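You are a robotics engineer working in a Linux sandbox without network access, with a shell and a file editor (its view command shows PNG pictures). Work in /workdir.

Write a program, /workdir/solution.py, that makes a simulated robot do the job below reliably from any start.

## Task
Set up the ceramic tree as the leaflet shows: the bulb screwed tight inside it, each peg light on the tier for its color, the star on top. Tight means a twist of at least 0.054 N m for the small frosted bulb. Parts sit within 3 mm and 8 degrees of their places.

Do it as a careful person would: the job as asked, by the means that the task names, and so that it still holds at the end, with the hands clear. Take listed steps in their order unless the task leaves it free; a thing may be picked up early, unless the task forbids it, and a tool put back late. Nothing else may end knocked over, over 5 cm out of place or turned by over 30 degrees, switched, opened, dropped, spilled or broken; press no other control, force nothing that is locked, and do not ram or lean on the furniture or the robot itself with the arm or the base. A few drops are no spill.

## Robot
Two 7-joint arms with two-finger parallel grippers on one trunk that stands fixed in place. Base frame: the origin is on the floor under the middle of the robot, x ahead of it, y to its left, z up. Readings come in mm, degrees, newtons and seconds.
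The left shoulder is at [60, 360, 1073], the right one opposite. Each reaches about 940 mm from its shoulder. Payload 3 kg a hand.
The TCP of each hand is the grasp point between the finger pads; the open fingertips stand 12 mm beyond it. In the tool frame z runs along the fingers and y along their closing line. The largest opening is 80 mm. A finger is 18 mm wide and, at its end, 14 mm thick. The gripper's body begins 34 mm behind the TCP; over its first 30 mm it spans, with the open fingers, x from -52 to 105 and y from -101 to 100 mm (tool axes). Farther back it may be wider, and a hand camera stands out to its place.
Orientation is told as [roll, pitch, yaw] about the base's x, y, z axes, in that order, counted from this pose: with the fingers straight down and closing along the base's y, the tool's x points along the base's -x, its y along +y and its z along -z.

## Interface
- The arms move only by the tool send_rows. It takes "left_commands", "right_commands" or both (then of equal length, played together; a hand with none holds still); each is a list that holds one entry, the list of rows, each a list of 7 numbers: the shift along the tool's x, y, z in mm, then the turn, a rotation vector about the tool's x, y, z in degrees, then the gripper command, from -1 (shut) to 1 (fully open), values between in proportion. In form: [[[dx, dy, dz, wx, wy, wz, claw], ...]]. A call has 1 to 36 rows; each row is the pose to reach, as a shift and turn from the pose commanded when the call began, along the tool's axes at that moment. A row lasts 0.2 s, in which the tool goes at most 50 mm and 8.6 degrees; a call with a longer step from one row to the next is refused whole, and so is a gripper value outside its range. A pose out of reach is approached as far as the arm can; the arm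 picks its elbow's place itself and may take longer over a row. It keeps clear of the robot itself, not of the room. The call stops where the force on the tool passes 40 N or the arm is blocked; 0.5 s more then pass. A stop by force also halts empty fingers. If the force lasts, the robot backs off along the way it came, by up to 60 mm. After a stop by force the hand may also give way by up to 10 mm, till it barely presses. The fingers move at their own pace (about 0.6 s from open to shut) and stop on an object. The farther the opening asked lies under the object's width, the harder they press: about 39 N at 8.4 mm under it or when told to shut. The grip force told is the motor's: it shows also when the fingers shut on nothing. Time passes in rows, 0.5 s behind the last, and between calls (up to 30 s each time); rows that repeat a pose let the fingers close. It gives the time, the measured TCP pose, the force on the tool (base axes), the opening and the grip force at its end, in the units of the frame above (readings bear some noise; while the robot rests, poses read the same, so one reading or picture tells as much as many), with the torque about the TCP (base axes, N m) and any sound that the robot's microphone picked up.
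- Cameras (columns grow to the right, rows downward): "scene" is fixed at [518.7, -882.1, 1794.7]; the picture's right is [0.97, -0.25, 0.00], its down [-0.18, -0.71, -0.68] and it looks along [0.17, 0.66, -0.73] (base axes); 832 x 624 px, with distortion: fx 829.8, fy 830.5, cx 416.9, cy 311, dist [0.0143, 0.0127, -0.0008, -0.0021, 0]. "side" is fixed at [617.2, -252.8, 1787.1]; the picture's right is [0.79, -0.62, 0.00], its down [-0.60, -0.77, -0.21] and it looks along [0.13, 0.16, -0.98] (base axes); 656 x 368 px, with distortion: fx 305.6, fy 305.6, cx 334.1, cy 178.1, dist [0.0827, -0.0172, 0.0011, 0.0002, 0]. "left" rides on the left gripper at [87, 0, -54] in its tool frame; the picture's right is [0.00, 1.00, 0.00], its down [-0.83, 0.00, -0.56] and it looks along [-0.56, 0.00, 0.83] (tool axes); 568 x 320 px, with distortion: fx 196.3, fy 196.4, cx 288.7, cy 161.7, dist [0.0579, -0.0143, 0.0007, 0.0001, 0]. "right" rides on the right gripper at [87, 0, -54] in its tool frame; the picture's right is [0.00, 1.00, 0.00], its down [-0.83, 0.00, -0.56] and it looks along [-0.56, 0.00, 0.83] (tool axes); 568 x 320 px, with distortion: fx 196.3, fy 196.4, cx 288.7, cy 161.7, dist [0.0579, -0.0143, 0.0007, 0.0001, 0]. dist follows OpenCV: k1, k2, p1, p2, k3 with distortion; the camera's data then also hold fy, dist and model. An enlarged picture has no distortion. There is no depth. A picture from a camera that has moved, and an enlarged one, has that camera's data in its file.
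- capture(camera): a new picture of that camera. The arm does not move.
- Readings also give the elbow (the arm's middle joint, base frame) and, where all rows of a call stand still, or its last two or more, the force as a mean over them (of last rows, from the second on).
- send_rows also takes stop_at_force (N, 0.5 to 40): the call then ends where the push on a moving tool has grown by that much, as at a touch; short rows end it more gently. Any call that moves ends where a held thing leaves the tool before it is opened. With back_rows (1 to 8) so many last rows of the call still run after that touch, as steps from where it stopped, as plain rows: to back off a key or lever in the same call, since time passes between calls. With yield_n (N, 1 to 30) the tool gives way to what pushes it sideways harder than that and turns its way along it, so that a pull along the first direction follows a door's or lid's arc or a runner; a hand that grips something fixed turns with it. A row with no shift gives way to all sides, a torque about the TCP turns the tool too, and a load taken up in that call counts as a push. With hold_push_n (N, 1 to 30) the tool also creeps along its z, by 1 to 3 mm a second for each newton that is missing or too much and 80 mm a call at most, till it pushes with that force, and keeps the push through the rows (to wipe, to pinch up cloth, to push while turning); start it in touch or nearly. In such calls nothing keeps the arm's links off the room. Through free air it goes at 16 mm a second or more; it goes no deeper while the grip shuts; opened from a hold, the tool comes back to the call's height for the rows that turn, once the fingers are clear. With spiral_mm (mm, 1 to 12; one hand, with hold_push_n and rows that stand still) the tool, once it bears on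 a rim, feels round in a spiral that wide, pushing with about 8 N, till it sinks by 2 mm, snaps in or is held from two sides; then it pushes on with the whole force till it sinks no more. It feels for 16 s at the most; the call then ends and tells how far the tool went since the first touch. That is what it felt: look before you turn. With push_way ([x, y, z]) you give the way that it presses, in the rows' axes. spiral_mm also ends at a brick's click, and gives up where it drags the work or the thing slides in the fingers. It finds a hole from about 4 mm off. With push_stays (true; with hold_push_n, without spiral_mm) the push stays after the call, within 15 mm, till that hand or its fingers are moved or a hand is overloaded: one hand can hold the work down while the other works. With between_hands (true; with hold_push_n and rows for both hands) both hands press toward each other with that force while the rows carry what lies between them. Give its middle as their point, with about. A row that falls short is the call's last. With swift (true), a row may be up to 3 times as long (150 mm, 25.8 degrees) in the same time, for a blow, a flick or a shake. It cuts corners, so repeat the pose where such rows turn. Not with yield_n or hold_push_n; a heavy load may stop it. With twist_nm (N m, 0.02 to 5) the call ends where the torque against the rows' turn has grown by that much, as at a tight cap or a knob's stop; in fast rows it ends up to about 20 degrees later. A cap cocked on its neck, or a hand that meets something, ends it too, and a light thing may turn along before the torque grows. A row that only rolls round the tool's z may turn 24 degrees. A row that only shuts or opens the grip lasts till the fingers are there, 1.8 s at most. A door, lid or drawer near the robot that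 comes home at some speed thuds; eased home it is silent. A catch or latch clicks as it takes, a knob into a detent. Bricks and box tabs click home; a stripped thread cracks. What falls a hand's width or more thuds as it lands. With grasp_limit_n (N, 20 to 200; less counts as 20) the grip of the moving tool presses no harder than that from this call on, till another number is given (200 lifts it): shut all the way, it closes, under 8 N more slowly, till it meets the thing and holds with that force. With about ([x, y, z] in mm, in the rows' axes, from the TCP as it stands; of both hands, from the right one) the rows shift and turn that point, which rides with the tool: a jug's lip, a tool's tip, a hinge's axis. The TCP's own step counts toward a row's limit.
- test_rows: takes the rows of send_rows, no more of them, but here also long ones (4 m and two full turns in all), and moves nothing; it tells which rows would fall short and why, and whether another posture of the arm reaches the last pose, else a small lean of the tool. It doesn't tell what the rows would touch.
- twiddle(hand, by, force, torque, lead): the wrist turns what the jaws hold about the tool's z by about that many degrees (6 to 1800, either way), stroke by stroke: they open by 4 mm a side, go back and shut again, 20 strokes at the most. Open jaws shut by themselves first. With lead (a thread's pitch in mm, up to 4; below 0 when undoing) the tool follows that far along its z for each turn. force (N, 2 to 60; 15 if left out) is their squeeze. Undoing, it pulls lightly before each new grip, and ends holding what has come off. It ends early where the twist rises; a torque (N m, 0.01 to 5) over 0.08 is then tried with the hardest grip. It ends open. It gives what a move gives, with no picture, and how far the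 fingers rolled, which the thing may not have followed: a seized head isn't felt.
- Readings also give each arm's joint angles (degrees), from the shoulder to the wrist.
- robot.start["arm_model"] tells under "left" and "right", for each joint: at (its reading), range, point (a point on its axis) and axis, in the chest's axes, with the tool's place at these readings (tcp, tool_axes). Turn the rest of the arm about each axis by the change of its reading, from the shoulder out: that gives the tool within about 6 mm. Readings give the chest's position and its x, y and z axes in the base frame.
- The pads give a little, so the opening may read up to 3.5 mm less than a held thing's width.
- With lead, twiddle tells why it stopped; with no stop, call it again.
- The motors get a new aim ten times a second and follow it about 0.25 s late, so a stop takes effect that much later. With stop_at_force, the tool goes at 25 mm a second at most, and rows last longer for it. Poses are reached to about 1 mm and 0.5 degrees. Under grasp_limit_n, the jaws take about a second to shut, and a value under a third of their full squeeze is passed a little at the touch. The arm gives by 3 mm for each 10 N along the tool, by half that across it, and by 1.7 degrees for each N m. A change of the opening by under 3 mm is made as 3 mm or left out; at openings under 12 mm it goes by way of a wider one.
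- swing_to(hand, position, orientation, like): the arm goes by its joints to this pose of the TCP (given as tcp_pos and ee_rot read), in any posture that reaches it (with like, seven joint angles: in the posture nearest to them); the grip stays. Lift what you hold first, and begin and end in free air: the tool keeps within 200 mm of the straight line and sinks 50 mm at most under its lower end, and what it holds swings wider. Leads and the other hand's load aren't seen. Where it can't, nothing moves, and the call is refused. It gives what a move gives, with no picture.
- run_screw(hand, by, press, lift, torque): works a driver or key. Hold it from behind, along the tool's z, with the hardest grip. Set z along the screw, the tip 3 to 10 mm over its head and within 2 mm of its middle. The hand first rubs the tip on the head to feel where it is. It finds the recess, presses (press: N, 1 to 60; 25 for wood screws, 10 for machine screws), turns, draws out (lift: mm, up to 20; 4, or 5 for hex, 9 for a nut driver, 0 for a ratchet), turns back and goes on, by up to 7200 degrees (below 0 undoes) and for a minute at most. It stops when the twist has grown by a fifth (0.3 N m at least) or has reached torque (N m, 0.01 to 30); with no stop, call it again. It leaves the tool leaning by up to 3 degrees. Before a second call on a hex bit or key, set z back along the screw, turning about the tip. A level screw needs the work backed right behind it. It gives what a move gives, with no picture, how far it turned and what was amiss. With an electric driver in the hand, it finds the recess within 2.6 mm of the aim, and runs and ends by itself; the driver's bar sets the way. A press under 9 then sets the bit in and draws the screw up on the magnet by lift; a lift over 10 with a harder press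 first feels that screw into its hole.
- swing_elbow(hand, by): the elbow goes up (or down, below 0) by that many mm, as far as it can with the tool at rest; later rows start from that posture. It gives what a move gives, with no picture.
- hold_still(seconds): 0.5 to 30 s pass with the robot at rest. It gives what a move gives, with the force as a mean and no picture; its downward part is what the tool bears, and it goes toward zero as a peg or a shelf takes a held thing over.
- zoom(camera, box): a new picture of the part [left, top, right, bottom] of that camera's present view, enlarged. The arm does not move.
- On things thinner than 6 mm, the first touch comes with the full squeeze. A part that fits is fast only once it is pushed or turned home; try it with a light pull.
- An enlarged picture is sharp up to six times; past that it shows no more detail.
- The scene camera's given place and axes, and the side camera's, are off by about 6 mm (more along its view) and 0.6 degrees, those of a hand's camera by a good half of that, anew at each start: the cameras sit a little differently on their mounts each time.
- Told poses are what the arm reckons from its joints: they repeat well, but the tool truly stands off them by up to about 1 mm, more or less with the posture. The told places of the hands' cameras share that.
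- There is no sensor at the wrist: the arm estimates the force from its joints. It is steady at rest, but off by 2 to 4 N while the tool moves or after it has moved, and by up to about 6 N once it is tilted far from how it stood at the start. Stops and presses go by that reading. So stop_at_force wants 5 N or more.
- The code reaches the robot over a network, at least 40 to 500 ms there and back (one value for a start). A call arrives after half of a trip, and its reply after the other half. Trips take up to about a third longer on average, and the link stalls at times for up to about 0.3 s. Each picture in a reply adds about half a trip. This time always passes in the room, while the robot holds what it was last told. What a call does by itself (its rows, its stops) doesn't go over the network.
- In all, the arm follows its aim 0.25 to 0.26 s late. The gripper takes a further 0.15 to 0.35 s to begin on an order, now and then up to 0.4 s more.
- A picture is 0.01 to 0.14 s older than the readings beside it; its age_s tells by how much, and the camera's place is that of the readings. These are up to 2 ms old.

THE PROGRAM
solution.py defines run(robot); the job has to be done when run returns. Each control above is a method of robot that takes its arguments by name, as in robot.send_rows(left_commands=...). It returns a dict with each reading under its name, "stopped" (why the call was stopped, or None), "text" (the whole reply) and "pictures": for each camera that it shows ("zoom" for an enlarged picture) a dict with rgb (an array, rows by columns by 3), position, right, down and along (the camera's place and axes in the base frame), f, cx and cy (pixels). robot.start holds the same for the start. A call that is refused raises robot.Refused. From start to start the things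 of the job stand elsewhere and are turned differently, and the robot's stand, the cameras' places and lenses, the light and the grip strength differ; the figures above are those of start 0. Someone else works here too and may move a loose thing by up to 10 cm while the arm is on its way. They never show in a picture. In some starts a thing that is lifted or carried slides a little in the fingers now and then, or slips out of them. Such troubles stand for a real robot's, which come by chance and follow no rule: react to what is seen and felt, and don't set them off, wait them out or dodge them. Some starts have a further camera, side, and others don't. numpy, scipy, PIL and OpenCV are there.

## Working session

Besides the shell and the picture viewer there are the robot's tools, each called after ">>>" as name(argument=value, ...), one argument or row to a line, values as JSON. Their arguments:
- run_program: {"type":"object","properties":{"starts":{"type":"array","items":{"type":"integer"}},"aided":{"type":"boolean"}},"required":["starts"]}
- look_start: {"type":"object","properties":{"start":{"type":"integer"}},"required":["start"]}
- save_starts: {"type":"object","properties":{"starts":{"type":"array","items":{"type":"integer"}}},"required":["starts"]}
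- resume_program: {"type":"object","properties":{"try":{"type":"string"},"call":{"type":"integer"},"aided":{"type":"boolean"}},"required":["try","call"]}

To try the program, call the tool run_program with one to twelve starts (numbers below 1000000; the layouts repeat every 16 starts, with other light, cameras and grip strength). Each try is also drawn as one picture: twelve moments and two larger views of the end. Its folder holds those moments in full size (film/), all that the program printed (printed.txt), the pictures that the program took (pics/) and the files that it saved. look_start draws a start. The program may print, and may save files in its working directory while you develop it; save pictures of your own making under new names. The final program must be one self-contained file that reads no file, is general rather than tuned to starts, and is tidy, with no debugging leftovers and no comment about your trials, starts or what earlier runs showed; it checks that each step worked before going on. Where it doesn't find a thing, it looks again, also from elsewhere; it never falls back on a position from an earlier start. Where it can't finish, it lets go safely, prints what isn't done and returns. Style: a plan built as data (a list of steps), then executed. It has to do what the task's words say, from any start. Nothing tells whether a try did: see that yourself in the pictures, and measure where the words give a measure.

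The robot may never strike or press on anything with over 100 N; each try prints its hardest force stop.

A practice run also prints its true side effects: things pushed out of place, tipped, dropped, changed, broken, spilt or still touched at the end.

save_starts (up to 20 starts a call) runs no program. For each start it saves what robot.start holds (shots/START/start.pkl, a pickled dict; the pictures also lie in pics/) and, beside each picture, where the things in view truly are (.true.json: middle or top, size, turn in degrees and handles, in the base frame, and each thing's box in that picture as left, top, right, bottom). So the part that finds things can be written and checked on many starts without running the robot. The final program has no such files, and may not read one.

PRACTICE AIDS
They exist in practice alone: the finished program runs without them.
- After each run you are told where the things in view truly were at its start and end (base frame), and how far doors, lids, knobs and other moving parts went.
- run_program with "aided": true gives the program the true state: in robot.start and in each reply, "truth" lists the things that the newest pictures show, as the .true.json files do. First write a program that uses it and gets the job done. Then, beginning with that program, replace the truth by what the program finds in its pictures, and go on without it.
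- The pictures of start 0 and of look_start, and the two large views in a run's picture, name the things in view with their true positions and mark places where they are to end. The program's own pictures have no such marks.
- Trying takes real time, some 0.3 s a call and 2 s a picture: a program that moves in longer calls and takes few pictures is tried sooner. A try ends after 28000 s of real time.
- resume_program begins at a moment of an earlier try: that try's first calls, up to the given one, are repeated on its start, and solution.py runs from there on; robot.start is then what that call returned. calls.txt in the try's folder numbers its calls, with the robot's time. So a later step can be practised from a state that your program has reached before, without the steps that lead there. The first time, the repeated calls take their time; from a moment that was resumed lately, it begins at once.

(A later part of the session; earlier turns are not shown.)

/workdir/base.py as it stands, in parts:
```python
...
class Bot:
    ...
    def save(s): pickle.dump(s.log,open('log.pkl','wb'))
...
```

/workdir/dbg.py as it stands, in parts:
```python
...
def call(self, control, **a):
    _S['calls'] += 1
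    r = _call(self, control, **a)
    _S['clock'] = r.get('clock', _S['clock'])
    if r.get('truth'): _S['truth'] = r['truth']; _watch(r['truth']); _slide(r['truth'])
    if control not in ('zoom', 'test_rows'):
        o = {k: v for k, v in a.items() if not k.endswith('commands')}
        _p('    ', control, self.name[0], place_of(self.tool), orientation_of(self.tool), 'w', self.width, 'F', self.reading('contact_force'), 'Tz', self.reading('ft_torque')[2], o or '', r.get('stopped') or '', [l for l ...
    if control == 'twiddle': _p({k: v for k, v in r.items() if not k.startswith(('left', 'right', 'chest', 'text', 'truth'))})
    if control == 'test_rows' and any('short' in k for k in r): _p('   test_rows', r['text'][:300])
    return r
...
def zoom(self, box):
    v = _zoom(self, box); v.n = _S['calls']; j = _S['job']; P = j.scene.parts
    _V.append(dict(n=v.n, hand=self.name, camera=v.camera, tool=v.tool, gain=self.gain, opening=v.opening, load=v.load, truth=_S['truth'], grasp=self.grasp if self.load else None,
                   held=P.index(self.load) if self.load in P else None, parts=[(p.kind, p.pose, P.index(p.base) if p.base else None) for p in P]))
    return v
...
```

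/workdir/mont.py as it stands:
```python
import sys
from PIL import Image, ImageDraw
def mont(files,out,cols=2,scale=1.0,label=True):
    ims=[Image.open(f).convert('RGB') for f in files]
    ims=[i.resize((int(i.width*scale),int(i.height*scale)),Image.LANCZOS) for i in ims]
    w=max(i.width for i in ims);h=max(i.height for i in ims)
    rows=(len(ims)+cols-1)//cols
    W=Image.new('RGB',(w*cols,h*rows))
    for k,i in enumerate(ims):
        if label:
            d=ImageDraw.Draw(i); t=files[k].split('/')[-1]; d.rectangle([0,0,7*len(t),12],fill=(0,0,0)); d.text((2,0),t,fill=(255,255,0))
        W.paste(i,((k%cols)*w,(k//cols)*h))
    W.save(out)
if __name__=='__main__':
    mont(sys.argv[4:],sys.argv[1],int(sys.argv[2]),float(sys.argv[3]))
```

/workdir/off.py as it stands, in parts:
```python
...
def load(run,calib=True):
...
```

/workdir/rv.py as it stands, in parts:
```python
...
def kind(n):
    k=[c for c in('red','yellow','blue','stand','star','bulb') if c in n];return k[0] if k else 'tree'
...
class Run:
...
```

```bash
cd /workdir; for d in runs/021_start*; do echo "== $d"; grep -E "TROUBLE|SLIDE|END|REPLAN" $d/dbg.txt | cut -c1-200; grep HEIGHT_OVER $d/dbg.txt | awk '{printf "%.1f ", $NF} END{print ""}';  grep TIGHTEN $d/dbg.txt | awk '{printf "%.3f ", $NF} END{print ""}'; done
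```

```text
== runs/021_start2000
[  90  187.3] TROUBLE run:2174 | examine:1792 | locate:1749 the bulb part is not where it was
[ 175  444.9] TROUBLE run:2174 | mount_tree:2061 | <genexpr>:2061 | park:1956 | transfer:1932 | pick:2259 | reach_for:1814 | move:2265 | move:1025 the right arm was held up
[ 597 1205.7] END real 1949s cpu 33s
0.9 5.5 5.9 5.9 6.5 6.7 5.8 5.5 6.5 6.1 6.2 5.8 6.1 5.7 
0.140 
== runs/021_start2001
[ 264  549.8] TROUBLE run:2174 | <lambda>:2152 | mount:2051 | <genexpr>:2051 | transfer:1934 | pick:1827 | move:2265 | move:1023 the yellow part slipped out of the fingers
[ 471  903.8] TROUBLE run:2174 | <lambda>:2152 | mount:2051 | <genexpr>:2051 | transfer:1936 | place:1951 | confirm:1911 the star part is not in its seat
[ 502  972.6] END real 1641s cpu 27s
1.8 6.1 5.8 5.0 6.2 6.1 6.4 5.7 6.1 7.2 6.6 6.2 6.6 5.8 
0.140 
== runs/021_start2002
[ 212  528.5] TROUBLE run:2174 | <lambda>:2152 | mount:2051 | <genexpr>:2051 | transfer:1936 | place:1944 | insert:1860 | bring_over:1834 | travel:1654 | move:2265 | move:1023 the red part slipped out
[ 347  826.4] TROUBLE run:2174 | <lambda>:2152 | mount:2051 | <genexpr>:2051 | transfer:1936 | place:1951 | confirm:1911 the red part is not in its seat
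[ 667 1522.7] END real 2416s cpu 59s
1.2 6.3 5.7 5.8 5.9 9.6 4.5 6.9 5.9 6.2 5.8 6.8 6.1 5.9 5.6 6.1 
0.150 
== runs/021_start2003
[ 467  962.1] END real 1614s cpu 23s
2.0 5.7 5.4 5.5 5.7 5.8 5.8 5.7 6.3 6.6 9.2 5.3 6.1 8.6 4.7 
0.280 
== runs/021_start2004
[ 460 1009.5] END real 1716s cpu 22s
1.5 6.3 5.8 5.4 6.2 5.2 5.2 6.1 5.7 6.7 5.6 5.9 7.3 5.3 
0.140 
== runs/021_start2005
[ 451 1007.8]   SLIDE blue tool axes [0.4 0.1 3.1] base [ 0. -1. -3.] tilt 0
[ 452 1010.5]   SLIDE blue tool axes [-0.7  0.  -3.3] base [0.1 0.8 3.3] tilt 0
[ 480 1061.0] END real 1797s cpu 23s
0.3 5.9 6.0 5.9 5.2 6.2 5.4 6.4 5.4 5.8 6.1 5.3 5.9 5.4 
0.160 
== runs/021_start2006
[ 310  620.5] TROUBLE run:2174 | <lambda>:2152 | mount:2051 | <genexpr>:2051 | transfer:1936 | place:1944 | insert:1869 | locate:1749 the tree part is not where it was
[ 503  981.8] END real 1775s cpu 27s
1.4 5.5 5.7 6.2 6.3 6.5 5.6 5.8 6.3 6.5 5.9 5.0 5.7 5.1 
0.190 
== runs/021_start2007
[ 467 1073.8] END real 1842s cpu 22s
1.4 5.7 6.2 6.2 5.4 5.7 5.8 5.5 5.3 6.1 5.9 5.6 5.8 9.2 15.0 3.6 
0.250 
== runs/021_start2008
[ 293  620.5]   SLIDE yellow tool axes [-2.2 -0.5  1.3] base [ 2.3  1.2 -0.2] tilt 5
[ 478  948.4] END real 1711s cpu 23s
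1.3 6.3 5.7 6.4 5.7 6.0 8.8 6.2 5.9 6.2 6.7 6.3 6.0 6.4 5.5 
0.220 
== runs/021_start2009
[ 193  428.2] TROUBLE run:2174 | <lambda>:2152 | mount:2051 | <genexpr>:2051 | transfer:1932 | pick:2259 | reach_for:1814 | move:2265 | move:1025 the right arm was held up
[ 497  925.4] TROUBLE run:2174 | <lambda>:2152 | mount:2051 | <genexpr>:2051 | transfer:1936 | place:1944 | insert:1860 | bring_over:1834 | travel:1654 | move:2265 | move:1023 the blue part slipped ou
[ 526  979.3] TROUBLE run:2174 | <lambda>:2152 | mount:2051 | <genexpr>:2051 | transfer:1934 | pick:1827 | move:2265 | move:1023 the blue part slipped out of the fingers
[ 600 1117.8] END real 1922s cpu 40s
1.9 6.2 5.6 9.5 11.0 8.6 6.3 5.4 6.2 5.9 6.4 5.3 6.7 6.0 5.6 5.1 
0.210 
== runs/021_start2010
[ 437  888.5] END real 1463s cpu 21s
1.0 6.2 7.9 6.1 5.7 6.4 5.7 6.4 5.7 5.7 5.7 6.5 6.3 6.3 
0.210 
== runs/021_start2011
[  37   78.1]   SLIDE bulb tool axes [ 3.7  1.3 -0.6] base [ 1.3  3.7 -0.7] tilt 90
[ 452  937.1] END real 1654s cpu 23s
1.4 6.0 5.4 6.2 6.4 6.4 6.3 5.6 5.7 4.9 9.2 6.0 6.0 6.1 5.5 
0.190 
```

```bash
cd /workdir; cat lg.sh; W=210 ./lg.sh 021_start2000 74 92; echo; W=210 ./lg.sh 021_start2000 165 178
```

```text
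#!/bin/bash
awk -v a=$2 -v b=$3 '{n=substr($0,2,4)+0} n>=a&&n<=b' runs/$1*/dbg.txt | grep -v "^\[.*\]       [a-z]* \[.*tilt [0-9]* " | grep -v "      miss" | cut -c1-${W:-200}
[  74  154.2] MOVE left bulb park lying [636.9 363.4 773.2] [  0.    0.  -99.8] -> [718.7 435.7 764.2] [  0.   0. -15.] cost 3.07 skew 0.0 w 53
[  75  159.2]      send_rows l [637.6 363.3 853.4] [  0.2   0.1 -99.7] w 65.3 F [-1.4  0.2 -1.3] Tz -0.01   
[  76  159.2]   fit locate bulb [76] q 0.95 moved [-0.3 -1.   0.3] turn [-0.  -0.  -0.2] ERR [-0.4 -0.5  0.1] tilt 90.1/90
[  77  161.3]      send_rows l [637.3 362.5 798.8] [   0.1    0.1 -100.2] w 65.3 F [-0.5 -0.2  1.4] Tz 0.07   
[  78  161.3]   fit locate bulb [76, 78] q 0.86 moved [ 0.  -0.7 -1.1] turn [ 0. -0. -0.] ERR [-0.3 -1.2 -1. ] tilt 90.1/90
[  79  163.3]      send_rows l [637.3 362.1 772.5] [   0.1    0.1 -100.2] w 65.3 F [-0.2  0.4  0.5] Tz 0.08   
[  80  165.5]      send_rows l [637.3 362.1 772.5] [   0.1    0.1 -100.2] w 52.3 F [-0.2  0.3  0.5] Tz 0.1 {'grasp_limit_n': 20}  
[  81  167.9]      send_rows l [638.4 361.7 818.8] [   0.1    0.1 -100.2] w 52.3 F [ 0.6  0.  -1.6] Tz -0.01   
[  82  172.2]      send_rows l [719.1 435.6 837.9] [  0.1   0.1 -15.2] w 52.3 F [-2.4 -1.2 -1. ] Tz 0.08   
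[  83  174.4]      send_rows l [718.5 435.5 776.4] [  0.1   0.1 -15.2] w 52.3 F [ 0.7  0.8 -1.6] Tz 0.0   
[  84  176.8]      send_rows l [719.  435.3 764.2] [  0.1   0.1 -15.2] w 52.3 F [0.2 0.4 0.6] Tz 0.12   
[  85  178.7]   WORLD small frosted bulb [718. 436. 762.] -> [729. 433. 761.] tcp dist 11
[  85  178.7]      send_rows l [719.  435.3 764.2] [  0.1   0.1 -15.2] w 65.5 F [0.2 0.3 0.7] Tz 0.12   
[  86  180.7]      send_rows l [719.7 435.  819.4] [  0.1   0.1 -15.2] w 65.5 F [ 0.9  1.  -2.4] Tz 0.03   
[  87  182.7]      send_rows l [696.2 454.3 836.4] [  0.1 -20.  -29.8] w 65.5 F [ 0.9 -0.8 -0.5] Tz -0.01   
[  89  187.3]      send_rows l [733.7 463.1 835.4] [   0.   -20.1 -119.9] w 65.5 F [-0.2 -0.5 -0.5] Tz 0.23   
[  90  187.3]   fit locate bulb [88, 90] q 0.31 moved [4.2 0.4 5.9] turn [-0.7  0.2 -0.2] ERR [-6.   3.   5.7] tilt 90.8/90
[  90  187.3] TROUBLE run:2174 | examine:1792 | locate:1749 the bulb part is not where it was
[  91  189.1]      send_rows l [733.7 463.1 835.5] [   0.   -20.  -119.9] w 65.5 F [-0.2 -0.6 -0.5] Tz 0.23   
[  92  190.9]      send_rows l [739.5 473.4 868.7] [   0.   -20.  -119.9] w 65.5 F [-1.4 -1.5 -0.4] Tz 0.0   

[ 165  422.8]      send_rows l [693.3  66.3 888.7] [   0.2  -20.1 -149.8] w 34.1 F [-0.9  0.5 -2. ] Tz 0.23   
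[ 166  422.8]   fit bulb_excess bulb [164, 166] q 0.81 moved [-0.7 -0.7  2.1] turn [0. 0. 0.] ERR [-0.  -0.5  0.6] tilt 0.0/0
[ 166  422.8]    BULB_EXCESS 1.370
[ 167  430.4]      send_rows l [ 490.5  449.7 1103.6] [-0.1 -0.1  0.1] w 34.1 F [-0.1 -0.6 -1.5] Tz 0.05   
[ 168  431.9]      swing_to l [ 489.6  450.2 1103.4] [-0.1 -0.1  0.1] w 34.1 F [ 0.3 -0.6 -0.5] Tz 0.11 {'hand': 'left', 'position': [489.9, 449.9, 1103.0], 'orientation': [0, 0, 0], 'like': [1.0, -20.6, -11.8,
[ 169  431.9] MOVE right red park lying [852.3 -74.5 765.9] [   0.    30.  -172.2] -> [ 754.4 -420.5  763.5] [-0.  0.  0.] cost 4.98 skew 0.0 w 39
[ 170  438.4]      send_rows r [ 779.7 -116.   861.5] [ -0.2  26.6 169.1] w 51.1 F [-1.5  0.  -1. ] Tz -0.03   
[ 171  440.8]      send_rows r [811.6 -79.4 834.1] [   0.3   30.  -172.3] w 51.1 F [-0.9  0.8 -0.2] Tz -0.08   
[ 172  440.8]   fit locate red [172] q 0.96 moved [-0.8 -0.1 -0. ] turn [0.  0.  0.6] ERR [-0.3  0.4  0.3] tilt 95.8/95
[ 173  442.9]      send_rows r [838.6 -75.8 787. ] [  -0.2   29.9 -171.5] w 51.1 F [-2.2  0.5  0. ] Tz 0.0   
[ 174  442.9]   fit locate red [172, 174] q 0.97 moved [-0.1 -0.1 -3. ] turn [ 0.  -0.   0.1] ERR [-0.4  0.2 -2.8] tilt 95.8/95
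[ 175  444.9]      send_rows r [849.9 -74.5 765.2] [  -0.1   29.8 -171.5] w 51.1 F [-2.3  0.   1.2] Tz -0.03  stopped in row 6 (right hand): the force on the tool passed its limit at 40 N (the readings are from
[ 175  444.9] TROUBLE run:2174 | mount_tree:2061 | <genexpr>:2061 | park:1956 | transfer:1932 | pick:2259 | reach_for:1814 | move:2265 | move:1025 the right arm was held up
[ 176  446.3]      send_rows r [850.1 -74.6 765.2] [  -0.2   29.9 -171.5] w 51.1 F [-1.4 -0.3  0.1] Tz -0.01   
[ 177  448.1]      send_rows r [833.6 -77.8 795.4] [  -0.2   29.9 -171.5] w 51.1 F [-1.2 -1.1 -2. ] Tz 0.0   
[ 178  454.4]      send_rows r [ 533.4 -404.1 1063.9] [-0.   3.6 23.6] w 51.1 F [ 1.5 -0.1 -0.1] Tz -0.11   
```

```bash
cd /workdir; W=210 ./lg.sh 021_start2009 182 196; cat rv.py
```

```text
[ 182  414.1]      send_rows r [622.3 -86.3 844.2] [ -0.3 -26.2  80.8] w 11.4 F [-1.2 -0.4  0.9] Tz -0.01   
[ 183  414.1]   fit height_over red [183] q 0.81 moved [ 0.  -0.4 -0.1] turn [-0.2 -0.3 -0. ] ERR [0.  1.2 0.4] tilt 0.4/0
[ 183  414.1]   fit height_over tree [183] q 0.87 moved [-0.1 -0.2  0.6] turn [ 0.3 -0.1 -0.1] ERR [-1.4  0.3  1.7] tilt 0.7/0 yaw 61.8/62.0
[ 183  414.1]    HEIGHT_OVER 6.228
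[ 184  415.8]      send_rows r [622.4 -86.4 839. ] [ -0.3 -26.2  80.8] w 11.4 F [-1.4 -1.7  1.2] Tz -0.02   
[ 185  417.6]      send_rows r [622.3 -86.4 839. ] [ -0.7 -25.9  81. ] w 23.4 F [-0.8 -1.2  1.1] Tz -0.04   
[ 186  419.5]      send_rows r [ 617.4 -109.9  888.5] [ -0.7 -25.9  81. ] w 23.4 F [-1.1 -0.2  0.5] Tz 0.08   
[ 187  419.5]   fit sits_well red [187] q 0.96 moved [-0.2 -1.   1.7] turn [ 2.4 -0.4  1.3] ERR [-0.2 -0.   2.7] tilt 2.8/0
[ 188  419.5] MOVE right red seat up [ 738.9 -201.6  777.4] [  0. -26. -15.] -> [552.3 -15.9 838.6] [  0.4 -26.   -7.3] cost 0.55 skew 0.0 w 11.6
[ 189  424.7]      send_rows r [ 705.1 -192.2  849.4] [  0.3 -26.  -14.6] w 23.4 F [-1.1  1.2  1.5] Tz 0.22   
[ 190  424.7]   fit locate red [190] q 0.84 moved [0.3 1.1 0.3] turn [0. 0. 0.] ERR [-0.  -0.4  1.5] tilt 0.0/0
[ 191  426.6]      send_rows r [ 728.8 -197.6  800.2] [  0.2 -25.9 -15.2] w 23.4 F [-0.8 -0.5  1.6] Tz 0.22   
[ 192  426.6]   fit locate red [190, 192] q 0.84 moved [ 1.5 -0.5 -1.1] turn [0. 0. 0.] ERR [ 1.4 -0.9  0.5] tilt 0.0/0
[ 193  428.2]      send_rows r [ 739.6 -200.6  782.4] [  0.2 -25.9 -15.1] w 23.4 F [-0.5 -0.8  1.5] Tz 0.2  stopped in row 5 (right hand): the arm was blocked (forearm on something outside); the commanded pose 
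[ 193  428.2] TROUBLE run:2174 | <lambda>:2152 | mount:2051 | <genexpr>:2051 | transfer:1932 | pick:2259 | reach_for:1814 | move:2265 | move:1025 the right arm was held up
[ 194  429.5]      send_rows r [ 739.5 -200.5  782.5] [  0.2 -25.9 -15.2] w 23.4 F [-0.5 -0.7  1.5] Tz 0.19   
[ 195  431.3]      send_rows r [ 724.4 -196.5  814.2] [  0.2 -25.9 -15.2] w 23.4 F [-0.3  0.9  0.1] Tz 0.02   
[ 196  435.7]      send_rows r [ 489.2 -449.1 1102.9] [-0.1 -0.2 -0.2] w 23.4 F [ 0.2  0.3 -0.7] Tz 0.08   
"""offline replay of views saved by dbg.py"""
import sys,time,pickle,glob,json,os
exec(''.join(open(f).read() for f in sorted(glob.glob('src/*.py'))))
from PIL import Image,ImageDraw
from mont import mont
np.set_printoptions(precision=1,suppress=True,linewidth=190)
def kind(n):
    k=[c for c in('red','yellow','blue','stand','star','bulb') if c in n];return k[0] if k else 'tree'
HH={'stand':24,'tree':98.5,'star':29.5,'bulb':26.5}
class Run:
    def __init__(s,r):
        s.dir=glob.glob(f'runs/{r}*')[0] if not os.path.isdir(f'runs/{r}') else f'runs/{r}';s.d=pickle.load(open(s.dir+'/dbg.pkl','rb'));s.e={e['n']:e for e in s.d['views']}
        s.files=dict(zip(s.e,sorted(glob.glob(s.dir+'/pics/*_zoom.png'),key=lambda f:int(os.path.basename(f).split('_')[0]))))
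    def view(s,n):
        e=s.e[n];f=s.files[n];j=json.load(open(f[:-3]+'json'));rgb=np.array(Image.open(f).convert('RGB'))
        v=View(dict(rgb=rgb,f=j.get('f',j.get('fx')),cx=j['cx'],cy=j['cy']),e['camera'],e['tool'],e['gain'],e['opening'],e['load']);v.raw=rgb;v.n=n;v.e=e;return v
    def parts(s,n):
        L=s.e[n]['parts'];P=[Part(k,p) for k,p,b in L]
        for p,(_,_,b) in zip(P,L): p.base=None if b is None else P[b]
        return P
    def ground(s):
        g=Ground.__new__(Ground);g.__dict__.update(s.d['ground']);B=[]
        for b in g.boards: x=Board.__new__(Board);x.__dict__.update(b);B.append(x)
        g.boards=B;return g
    def err(s,n,k,pose):
        c=carry(pose,HH.get(k,19.5)*UP);T=[t for t in s.e[n]['truth'] if kind(t['name'])==k]
        if not T: return None
        t=min(T,key=lambda t:norm(c-t['centre']));return c-t['centre']
def show(v,name,edges=(),hulls=(),S=1,pts=()):
    im=Image.fromarray(v.raw);im=im.resize((int(im.width*S),int(im.height*S)),Image.LANCZOS);d=ImageDraw.Draw(im)
    for c,P,n in edges:
        for p in v.project(P): d.point(tuple((p+.5)*S),fill=(255,0,255))
    for P in hulls:
        H=cv2.convexHull(v.project(P).astype(np.float32))[:,0];d.polygon([tuple((p+.5)*S) for p in H],outline=(0,255,255))
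    for P in pts:
        p=(v.project(np.array(P))+.5)*S;d.ellipse([*(p-1.5),*(p+1.5)],fill=(0,255,0))
    d.text((3,3),str(v.n),fill=(255,255,0));im.save(f'tmp/{name}.png');return f'tmp/{name}.png'
def sheet(files,cols=2,out='tmp/m.png'):
    I=[Image.open(f) for f in files];w,h=max(i.width for i in I),max(i.height for i in I);M=Image.new('RGB',(w*cols,h*-(-len(I)//cols)))
    for k,i in enumerate(I): M.paste(i,(k%cols*w,k//cols*h))
    M.save(out)
if __name__=='__main__':
    R=Run(sys.argv[1]);N=list(map(int,sys.argv[2].split(',')));S=float(sys.argv[3]) if len(sys.argv)>3 else 1
    sheet([show(R.view(n),f'v{n}',S=S,hulls=hulls_of([p for p in R.parts(n) if p.kind in sys.argv[4].split(',')]) if len(sys.argv)>4 else ()) for n in N],2 if S>.6 else 3)
```

```bash
cd /workdir; grep -E "^\[ 193|^\[ 175" runs/021_start2009/dbg.txt runs/021_start2000/dbg.txt | grep stopped | cut -c150-700; sed -n 190,195p runs/021_start2009/calls.txt | cut -c1-250; ls runs/021_start2009 runs/021_start2009/film; sed -n 200,313p src/b_vision.py
```

```text
 5 (right hand): the arm was blocked (forearm on something outside); the commanded pose is now the measured one 
ow 6 (right hand): the force on the tool passed its limit at 40 N (the readings are from after the stop); the commanded pose is now the measured one 
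190 424.8 s zoom
191 426.6 s send_rows
192 426.7 s zoom
193 428.2 s send_rows
194 429.5 s send_rows
195 431.3 s send_rows
runs/021_start2009:
calls.txt
dbg.pkl
dbg.txt
film
film.png
pics
printed.txt
solution.py

runs/021_start2009/film:
00_0s.png
01_43s.png
02_74s.png
03_117s.png
04_153s.png
05_225s.png
06_348s.png
07_480s.png
08_599s.png
09_825s.png
10_972s.png
11_1118s.png
    """
    spread = np.r_[play[:3], np.radians(play[3:]), 0.5]
    change, pose, agreed = np.zeros(7), guess, 0.0
    for reach in np.geomspace(reach, 0.8, 5):
        found = [(points, *trace(view, colour, points, normals, reach), np.tile(view.eye, (len(points), 1)),
                  1 / view.scale(points))
                 for view in views for colour, points, normals in edges(view, pose) if len(points)]
        if not found:
            return guess, 0.0
        points, planes, strength, eyes, pixel = (np.concatenate(column) for column in zip(*found))
        local = carry(inv(pose), points)
        noise = np.hypot(0.1, 0.4 * pixel)
        for _ in range(4):
            points = carry(pose, local)
            miss = np.sum(planes * (points - eyes), axis=1) + change[6] * pixel
            arms = points - pivot - axes @ change[:3]
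            slope = np.c_[planes @ axes, np.cross(arms, planes) @ axes, pixel] * spread
            weight = strength / (1 + (miss / np.maximum(reach / 3, noise)) ** 2) / noise ** 2
            weight *= min(1.0, 40 * len(views) / len(miss))
            change += spread * np.linalg.solve(slope.T @ (slope * weight[:, None]) + np.eye(7),
                                               -slope.T @ (weight * miss) - change / np.maximum(spread, 1e-9))
            motion = frame(pivot + axes @ change[:3])
            motion[:3, :3] = Rotation.from_rotvec(axes @ change[3:6]).as_matrix()
            pose = motion @ shifted(guess, -pivot)
        agreed = np.mean(strength * (np.abs(miss) < 3 * noise))
    return pose, agreed


def edges_of(part, views, others=(), held=False, sunk=False):
    """The function that gives the part's edges in a view at a pose."""
    def in_the_way(view):
        nearer = [other for other in others if other not in (part, part.base) and (
            other.kind == part.kind or other.base is part or view.scale(other.middle) > view.scale(part.middle))]
        return view.stencil(hulls_of(nearer) + view.fingers() + ([] if held else view.load), 2)

    ignored = {view: in_the_way(view) for view in views}
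    if part.kind == "tree":
        return lambda view, pose: rim_edges(view, Part("tree", pose), ignored[view])
    if part.kind == "stand":
        return lambda view, pose: stand_edges(view, pose, ignored[view])
    return lambda view, pose: outline_edges(view, Part(part.kind, pose), ignored[view], sunk)


@dataclass
class Guess:
    """Where a fit begins.  The play is along the given axes, or else along the part's own."""
    pose: np.ndarray
    play: tuple
    reach: float
    handicap: float = 0.0
    axes: np.ndarray = None


def fit_part(views, part, guesses, others=(), held=False, sunk=False):
    """The part's pose as the pictures show it, and how well they agree."""
    edges, fits = edges_of(part, views, others, held, sunk), []
    for guess in guesses:
        axes = (guess.pose if guess.axes is None else guess.axes)[:3, :3]
        pose, agreed = fit_edges(views, edges, guess.pose, carry(guess.pose, part.shape.middle * UP),
                                 np.array(guess.play, float), guess.reach, axes)
        fits.append((agreed - guess.handicap, pose, agreed))
    return max(fits, key=lambda fit: fit[0])[1:]


def held_guesses(part, tool):
    """The part is in the fingers as it was, or has slid.  The star is seen edge on, which tells nothing of its distance."""
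    depth = part.kind != "star"
    firm = (0.7, 0.5, 0.7, 0.5, 0.5, 1) if part.kind in BIG_PARTS else (depth, 0.3, 1, 1, 1, 1)
    return [Guess(part.pose, firm, 3.5, 0, tool), Guess(part.pose, (4 * depth, 0.5, 4, 2, 8, 2), 8.0, 0.12, tool)]


def resting_guesses(part, play, reach):
    pose, shifts = part.pose, (play, play, play)
    if part.kind == "stand":
        return [Guess(pose @ frame(yaw=turn), (play, play, min(play, 1.5), 0, 0, 2), reach, abs(turn) / 200)
                for turn in (0, 6, -6, 12, -12)]
    if part.kind == "tree":
        return [Guess(pose, (*shifts, lean, lean, play), reach, handicap) for lean, handicap in ((0.2, 0), (3, 0.1))]
    twist = 2 * play * (part.kind == "star")
    if part.upright:
        plumb = frame(part.middle - part.shape.middle * UP, yaw=yaw_of(pose))
        return [Guess(plumb, (*shifts, 0, 0, twist), reach), Guess(pose, (*shifts, 10, 10, twist), reach, 0.15)]
    if part.examined:
        return [Guess(pose, (*shifts, 0, 0, 3 * play), reach, axes=np.eye(3))]
    others = [pose @ turn for turn in part.shape.lookalikes if tilt_of(pose @ turn) < 125]
    return [Guess(option, (*shifts, 3 * play, 3 * play, twist), reach) for option in (pose, *others)]


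def fit_resting(views, part, others, table, play, reach, like=None):
    """The fit for a part that rests on something, within about `play` mm of where it, or else `like`, is."""
    like = like or part
    sunk = tilt_of(like.pose) < 25 and like.pose[2, 3] > table + 5
    return fit_part(views, part, resting_guesses(like, play, reach), others, sunk=sunk)


def best_shift(views, edges, pose, offsets, gap):
    """Of the given shifts of a pose, the one whose edges meet the most contrast: (score, shifted pose)."""
    score = np.zeros(len(offsets))
    for view in views:
        for colour, points, normals in edges(view, pose):
            pixels, image = view.project(points + offsets[:, None]), view.contrast(colour)
            step = normals * gap * view.scale(points)[:, None]
            fall = view.sample(image, pixels - step) - view.sample(image, pixels + step)
            score += np.tanh(np.nan_to_num(fall) / 0.6).sum(1)
    return score.max(), shifted(pose, offsets[np.argmax(score)])


def true_mount(view):
    """The camera's pose on the tool, from where the picture shows the finger pads, and how well they agree."""
    sight = unit(place_of(view.tool) - view.eye)
    axes = np.array([view.tool[:3, 1], np.cross(sight, view.tool[:3, 1]), sight])
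    _, tool = best_shift([view], pad_edges, view.tool, lattice((9, 0.6), (9, 0.6), (12, 2)) @ axes, 0.6)
    tool, agreed = fit_edges([view], pad_edges, tool, view.eye, np.array([3, 3, 3, 0.22, 0.22, 0.22]), 1.5, axes.T)
    return inv(tool) @ view.camera, agreed
```

```bash
cd /workdir; ls runs/021_start2009/pics | sed -n '/^19[0-6]_/p;/^18[5-9]_/p' | head -30; ls runs/021_start2009/pics | wc -l;  ls runs/021_start2009/pics | head; python3 rv.py 021_start2000 172,174 1 red
```

```text
187_zoom.json
187_zoom.png
192_zoom.json
192_zoom.png
396
000_left.json
000_left.png
000_right.json
000_right.png
000_scene.json
000_scene.png
000_side.json
000_side.png
005_zoom.json
005_zoom.png
```

View /workdir/tmp/m.png

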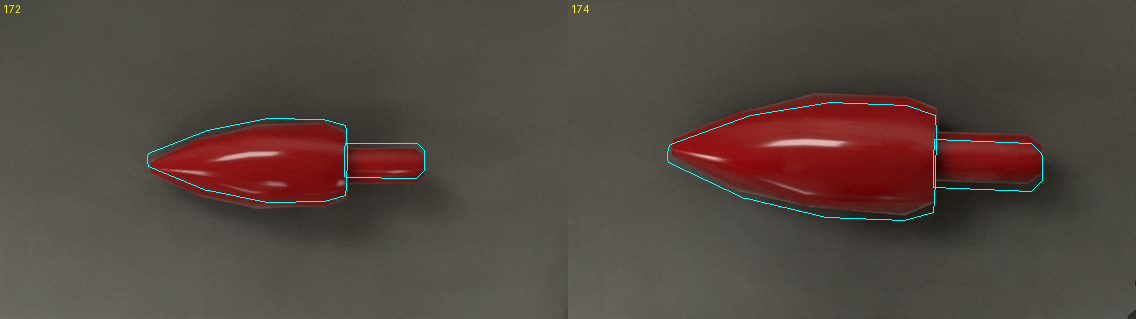

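View /workdir/runs/021_start2009/film.png

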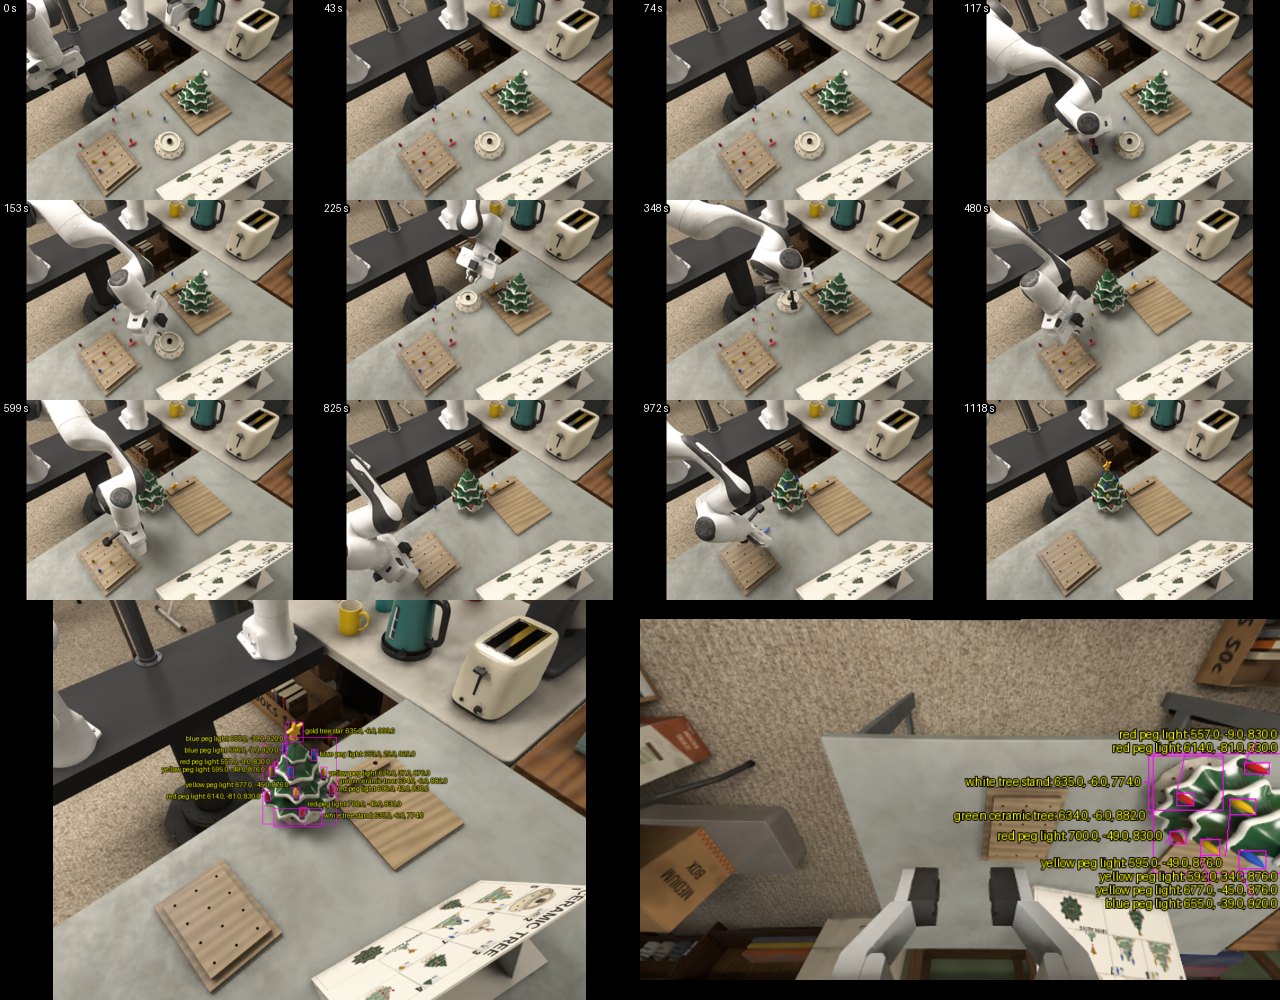

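```bash
cd /workdir; cat > /tmp/y.py <<'E'
import sys;sys.argv=['x']
exec(open('rv.py').read().split("if __name__")[0])
R=Run('021_start2009')
for n,e in R.e.items():
    if 170<=n<=225:
        print(n,[(kind(t['name']),t['centre'],t['tilt'],t['yaw']) for t in e['truth'] if kind(t['name']) in('tree','stand')])
E
PYTHONPATH=. python3 /tmp/y.py; grep -E "WORLD" runs/021_start2009/dbg.txt | cut -c1-150 | sed -n 1,12p; grep -E "swing_to|MOVE" runs/021_start2009/dbg.txt | cut -c1-170 | head -20; cat ik.py | head -60
```

```text
[ 134  309.4]   WORLD small frosted bulb [631. -12. 818.] -> [628. -10. 811.] tcp dist 10
[ 139  327.9]   WORLD white tree stand [630. -11. 775.] -> [636.  -7. 774.] tcp dist 41
[ 139  327.9]   WORLD small frosted bulb [628. -10. 811.] -> [636.  -7. 811.] tcp dist 8
[ 250  528.5]   WORLD green ceramic tree [635.  -5. 884.] -> [638.  -7. 882.] tcp dist 87
[ 252  530.2]   WORLD green ceramic tree [638.  -7. 882.] -> [635.  -5. 884.] tcp dist 88
[ 260  538.6]   WORLD green ceramic tree [632.  -3. 885.] -> [635.  -5. 883.] tcp dist 87
[ 263  542.5]   WORLD red peg light [704. -40. 837.] -> [703. -44. 832.] tcp dist 13
[ 566 1053.0]   WORLD blue peg light [596.  -7. 926.] -> [596.  -7. 920.] tcp dist 11
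[  48   96.5] MOVE right yellow park up [684.2 -63.  779.5] [  0. -26. 105.] -> [ 706.2 -163.5  779.5] [  0. -26. 150.] cost 0.24 skew 0.0 w 11.6
[  62  120.9] MOVE right blue park up [753.4 -24.3 779. ] [ -0. -26.  15.] -> [575.2 195.1 779. ] [ -0. -26.  45.] cost 0.05 skew 0.0 w 11.6
[  76  148.6] MOVE right stand park up [865.5 -88.4 801.8] [ -0.  -30.   27.9] -> [630.1 -10.  801.8] [  0. -30.  75.] cost 0.49 skew 0.0 w 22
[  92  177.1] MOVE left bulb park lying [689.3 344.5 765.5] [  0.    0.  -18.6] -> [600.1 420.  765.5] [  0.   -0.1 -15. ] cost 1.91 skew 0 w 22
[ 109  207.2] MOVE left bulb seat lying [600.4 420.8 766.3] [  0.   45.2 -14.9] -> [629.1  -5.4 823.8] [ -0.  -45.  -74.8] cost 1.90 skew 0.0 w 22
[ 128  236.4] MOVE left bulb park up [631.2 -12.4 826.7] [  0.   0. -15.] -> [631.2 -12.4 826.7] [  0.   0. -15.] cost 0.12 skew 0.0 w 22
[ 149  356.1]      swing_to r [ 489.5 -450.  1102.9] [-0.1 -0.1 -0.2] w 33.8 F [-2.  -0.1  1.8] Tz 0.01 {'hand': 'right', 'position': [490.1, -450.0, 1103.0], 'orientatio
[ 152  360.8] MOVE left tree seat up [780.2 160.4 958.7] [  0.   -0.1 -66.2] -> [635.4  -7.6 979.5] [  0.    0.  -88.2] cost 0.04 skew 0.0 w 18
[ 168  392.8] MOVE right red seat up [ 609.7 -208.2  777.8] [  0. -26.  75.] -> [622.1 -91.5 837.5] [  0.1 -26.   79.9] cost 0.30 skew 0.0 w 11.6
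[ 188  419.5] MOVE right red seat up [ 738.9 -201.6  777.4] [  0. -26. -15.] -> [552.3 -15.9 838.6] [  0.4 -26.   -7.3] cost 0.55 skew 0.0 w 11.6
[ 197  441.1]      swing_to r [ 490.1 -450.1 1102.9] [-0.1  0.2 -0.1] w 23.4 F [-1.5  0.1 -0.7] Tz 0.15 {'hand': 'right', 'position': [490.1, -450.0, 1103.0], 'orientatio
[ 205  452.9]      swing_to l [ 489.9  450.3 1102.7] [0.1 0.3 0.2] w 36.3 F [-0.7 -1.3 -0.9] Tz 0.04 {'hand': 'left', 'position': [490.1, 450.0, 1103.0], 'orientation': [
[ 216  473.0] MOVE right red seat up [ 739.7 -206.5  782.2] [  0. -26.  30.] -> [553.9 -18.3 838.4] [  0.  -26.4  -6.6] cost 0.66 skew 0.0 w 11.6
[ 236  505.1] MOVE right red seat up [ 725.8 -327.6  788.4] [  0. -26.  90.] -> [709.9 -50.4 838.6] [ -0.4 -25.8 122.3] cost 1.07 skew 0.0 w 11.6
[ 266  544.4] MOVE right red seat up [ 619.  -369.9  777.4] [  0. -26. -45.] -> [593.8  69.4 839.1] [ -0.  -27.3 -33.6] cost 1.32 skew 0.0 w 11.6
[ 287  581.3] MOVE right red park lying [ 758.5 -202.7  764.2] [-0.   0.  79.4] -> [ 601.8 -201.7  764.1] [ -0.    2.6 -45. ] cost 2.69 skew 0 w 11.6
[ 305  623.1] MOVE right tree seat up [633.8  -6.2 981.1] [ -0.2   0.5 120.5] -> [635.3  -7.3 981.1] [ 0.   0.  31.8] cost 0.19 skew 0.0 w 18
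[ 320  644.5] MOVE right red seat lying [ 600.  -199.8  767.4] [ -0.   27.6 -44.5] -> [693.6 -69.3 830.9] [ -0.5 -60.1 118.9] cost 3.10 skew 0.0 w 11.6
[ 345  684.8] MOVE right yellow seat up [ 644.1 -125.7  777.1] [  0. -26.  75.] -> [650.7 -66.9 886.1] [  0.1 -26.4  91.2] cost 0.35 skew 0.0 w 11.6
[ 365  711.8] MOVE right yellow seat up [ 698.3 -167.1  777.1] [ -0. -26.  45.] -> [572.4 -23.9 884.7] [  0.4 -26.1  31.2] cost 0.51 skew 0.0 w 11.6
from base import *
s=pickle.load(open('shots/0/start.pkl','rb'))
m=s['arm_model']['left'];P=np.array(m['point'])
print([np.linalg.norm(P[3]-P[1]),np.linalg.norm(P[5]-P[3]),np.linalg.norm(np.array(m['tcp'])[:2]-P[5][:2]),P[5][2]-m['tcp'][2]])Traceback (most recent call last):
  File "/tmp/y.py", line 2, in <module>
    exec(open('rv.py').read().split("if __name__")[0])
    ~~~~^^^^^^^^^^^^^^^^^^^^^^^^^^^^^^^^^^^^^^^^^^^^^^
  File "<string>", line 3, in <module>
  File "<string>", line 9, in <module>
ModuleNotFoundError: No module named 'cv2'
```

```bash
cd /workdir; cp /tmp/y.py t52.py; python3 t52.py; python3 - <<'E'
import pickle
s=pickle.load(open('/workdir/shots/0/start.pkl','rb'))
import numpy as np
np.set_printoptions(precision=2,suppress=True)
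for k,v in s['arm_model']['right'].items(): print(k,np.array(v))
E
ls runs/021_start2009/pics/192*; cat runs/021_start2009/pics/192_zoom.json
```

```text
170 [('stand', [636.0, -7.0, 774.0], 0, -88.0), ('tree', [638.0, -7.0, 882.0], 0, 62.0)]
172 [('stand', [636.0, -7.0, 774.0], 0, -88.0), ('tree', [638.0, -7.0, 882.0], 0, 62.0)]
177 [('stand', [636.0, -7.0, 774.0], 0, -88.0), ('tree', [638.0, -7.0, 882.0], 0, 62.0)]
178 [('stand', [636.0, -7.0, 774.0], 0, -88.0), ('tree', [638.0, -7.0, 882.0], 0, 62.0)]
180 [('stand', [636.0, -7.0, 774.0], 0, -88.0), ('tree', [638.0, -7.0, 882.0], 0, 62.0)]
183 [('stand', [636.0, -7.0, 774.0], 0, -88.0), ('tree', [638.0, -7.0, 882.0], 0, 62.0)]
187 [('stand', [636.0, -7.0, 774.0], 0, -88.0), ('tree', [638.0, -7.0, 882.0], 0, 62.0)]
190 [('stand', [636.0, -7.0, 774.0], 0, -88.0), ('tree', [638.0, -7.0, 882.0], 0, 62.0)]
192 [('stand', [636.0, -7.0, 774.0], 0, -88.0), ('tree', [638.0, -7.0, 882.0], 0, 62.0)]
199 [('stand', [636.0, -7.0, 774.0], 0, -88.0), ('tree', [638.0, -8.0, 882.0], 0, 62.0)]
201 [('stand', [636.0, -7.0, 774.0], 0, -88.0), ('tree', [638.0, -8.0, 882.0], 0, 62.0)]
203 [('stand', [636.0, -7.0, 774.0], 0, -88.0), ('tree', [638.0, -8.0, 882.0], 0, 62.0)]
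207 [('stand', [636.0, -7.0, 774.0], 0, -88.0), ('tree', [638.0, -8.0, 882.0], 0, 62.0)]
209 [('stand', [636.0, -7.0, 774.0], 0, -88.0), ('tree', [638.0, -8.0, 882.0], 0, 62.0)]
211 [('stand', [636.0, -7.0, 774.0], 0, -88.0), ('tree', [638.0, -8.0, 882.0], 0, 62.0)]
213 [('stand', [636.0, -7.0, 774.0], 0, -88.0), ('tree', [638.0, -8.0, 882.0], 0, 62.0)]
215 [('stand', [636.0, -7.0, 774.0], 0, -88.0), ('tree', [638.0, -8.0, 882.0], 0, 62.0)]
218 [('stand', [636.0, -7.0, 774.0], 0, -88.0), ('tree', [638.0, -8.0, 882.0], 0, 62.0)]
220 [('stand', [636.0, -7.0, 774.0], 0, -88.0), ('tree', [638.0, -8.0, 882.0], 0, 62.0)]
225 [('stand', [636.0, -7.0, 774.0], 0, -88.0), ('tree', [638.0, -8.0, 882.0], 0, 62.0)]
at [  3.9  -21.38   4.55 139.67   1.87  61.68   7.24]
range [[-164.  164.]
 [ -99.   99.]
 [-164.  164.]
 [   6.  174.]
 [-164.  164.]
 [ -33.  179.]
 [-209.  119.]]
point [[  60.  -360.     0. ]
 [  60.  -360.     0. ]
 [ -54.9 -367.8  294.2]
 [  21.  -356.1  324.2]
 [ 394.8 -305.9  214.5]
 [ 394.8 -305.9  214.5]
 [ 482.  -294.8  107.5]]
axis [[ 0.    0.    1.  ]
 [-0.07  1.    0.  ]
 [-0.36 -0.02  0.93]
 [-0.14  0.99 -0.03]
 [ 0.87  0.11 -0.47]
 [-0.13  0.99 -0.  ]
 [-0.   -0.   -1.  ]]
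slides [False False False False False False False]
tcp [ 482.  -294.8    7.5]
tool_axes [[-1. -0.  0.]
 [-0.  1. -0.]
 [-0. -0. -1.]]
runs/021_start2009/pics/192_zoom.json
runs/021_start2009/pics/192_zoom.png
{"position": [633.5, 80.2, 1096.5], "right": [0.9991, 0.0407, -0.0075], "down": [0.0378, -0.8236, 0.5659], "along": [0.0168, -0.5657, -0.8244], "f": 263.1, "cx": 281.8, "cy": 181.5, "age_s": 0.015}
```

```bash
cd /workdir; cp solution.py tmp/sol_021.py; sed -i "s/'Tz', self.reading('ft_torque')\[2\], o or '',/'Tz', self.reading('ft_torque')[2], 'J', self.reading('joint angles').round().astype(int), 'E', self.reading('elbow').round().astype(int), o or '',/" dbg.py; cat > solution.py <<'E'
import numpy as np
from PIL import Image
def run(robot):
    r=robot.start
    print({k:v for k,v in r.items() if k.startswith('right')})
    for cam in ('scene','side','left'):
        try: robot.capture(camera=cam)
        except Exception as e: print(e)
    try: robot.zoom(camera='scene',box=[200,100,600,400])
    except Exception as e: print(e)
E
```

```text
(no output)
```

>>> resume_program(
  try="021_start2009",
  call=193,
  aided=true,
)

```text
start 2009: the program ran to its end; ended at 429 s after 4 calls; force stops 0; side effects: ct tree is still touched; picture: runs/022_start2009/film.png
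truly, at the start (base frame, mm): white tree stand middle [865.0, -87.0, 774.0], turned -93.0 degrees; green ceramic tree middle [781.0, 161.0, 857.0], turned 84.0 degrees; red peg light middle [746.0, -202.0, 769.0], turned -140.0 degrees; red peg light middle [758.0, -204.0, 756.0], turned -13.0 degrees; red peg light middle [623.0, -375.0, 769.0], turned 60.0 degrees; red peg light middle [725.0, -320.0, 780.0], turned 180.0 degrees; red peg light middle [610.0, -201.0, 769.0], turned 60.0 degrees; yellow peg light middle [682.0, -54.0, 769.0], turned 110.0 degrees; yellow peg light middle [775.0, -320.0, 780.0], turned 180.0 degrees; yellow peg light middle [644.0, -118.0, 769.0], turned -42.0 degrees; yellow peg light middle [725.0, -370.0, 780.0], turned 180.0 degrees; blue peg light middle [760.0, -20.0, 769.0], turned 69.0 degrees; blue peg light middle [558.0, -156.0, 769.0], turned -35.0 degrees; blue peg light middle [775.0, -370.0, 780.0], turned 180.0 degrees; gold tree star middle [664.0, 131.0, 791.0], turned -97.0 degrees; small frosted bulb middle [685.0, 346.0, 761.0], turned -108.0 degrees
truly, at the end (base frame, mm): white tree stand middle [636.0, -7.0, 774.0], turned -88.0 degrees; green ceramic tree middle [638.0, -7.0, 883.0], turned 62.0 degrees; red peg light middle [746.0, -202.0, 769.0], turned -140.0 degrees; red peg light middle [758.0, -204.0, 756.0], turned -13.0 degrees; red peg light middle [623.0, -375.0, 769.0], turned 60.0 degrees; red peg light middle [725.0, -320.0, 780.0], turned 180.0 degrees; red peg light middle [624.0, -84.0, 831.0], turned 65.0 degrees; yellow peg light middle [702.0, -161.0, 769.0], turned 155.0 degrees; yellow peg light middle [775.0, -320.0, 780.0], turned 180.0 degrees; yellow peg light middle [725.0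, -370.0, 780.0], turned 180.0 degrees; blue peg light middle [579.0, 199.0, 769.0], turned 99.0 degrees; blue peg light middle [775.0, -370.0, 780.0], turned 180.0 degrees; gold tree star middle [664.0, 131.0, 791.0], turned -97.0 degrees; peg light board middle [750.0, -320.0, 761.0], turned -90.0 degrees; tree board middle [783.0, 162.0, 761.0], turned -97.0 degrees; ceramic tree leaflet middle [1103.0, -65.0, 883.0], turned -102.0 degrees
{'right_tcp_pos': [739.6, -200.6, 782.5], 'right_ee_rot': [0.2, -25.9, -15.1], 'right_contact_force': [-0.5, -0.8, 1.5], 'right_ft_torque': [-0.06, -0.14, 0.2], 'right_width': 23.4, 'right_gripper_force': 0.1, 'right_joint angles': [50.7, 55.4, -35.1, 102.6, 46.7, 12.7, 4.2], 'right_elbow': [286.2, -159.2, 1196.9], "right joints allow a turn about the tool's z of": [130.0, -290.0]}
```

```bash
cd /workdir; ls runs/022_start2009/pics; cd runs/022_start2009/pics; python3 -c "
from PIL import Image;import glob
F=sorted(glob.glob('*.png'));I=[Image.open(f).convert('RGB') for f in F if 'zoom' in f or 'side' in f or 'left' in f][-3:]
M=Image.new('RGB',(832+656,700));M.paste(I[-1],(0,0));M.paste(I[0],(832,0));M.paste(I[1],(832,370));M.save('/workdir/tmp/m.png')"
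```

```text
228_scene.json
228_scene.png
229_side.json
229_side.png
230_left.json
230_left.png
231_zoom.json
231_zoom.png
```

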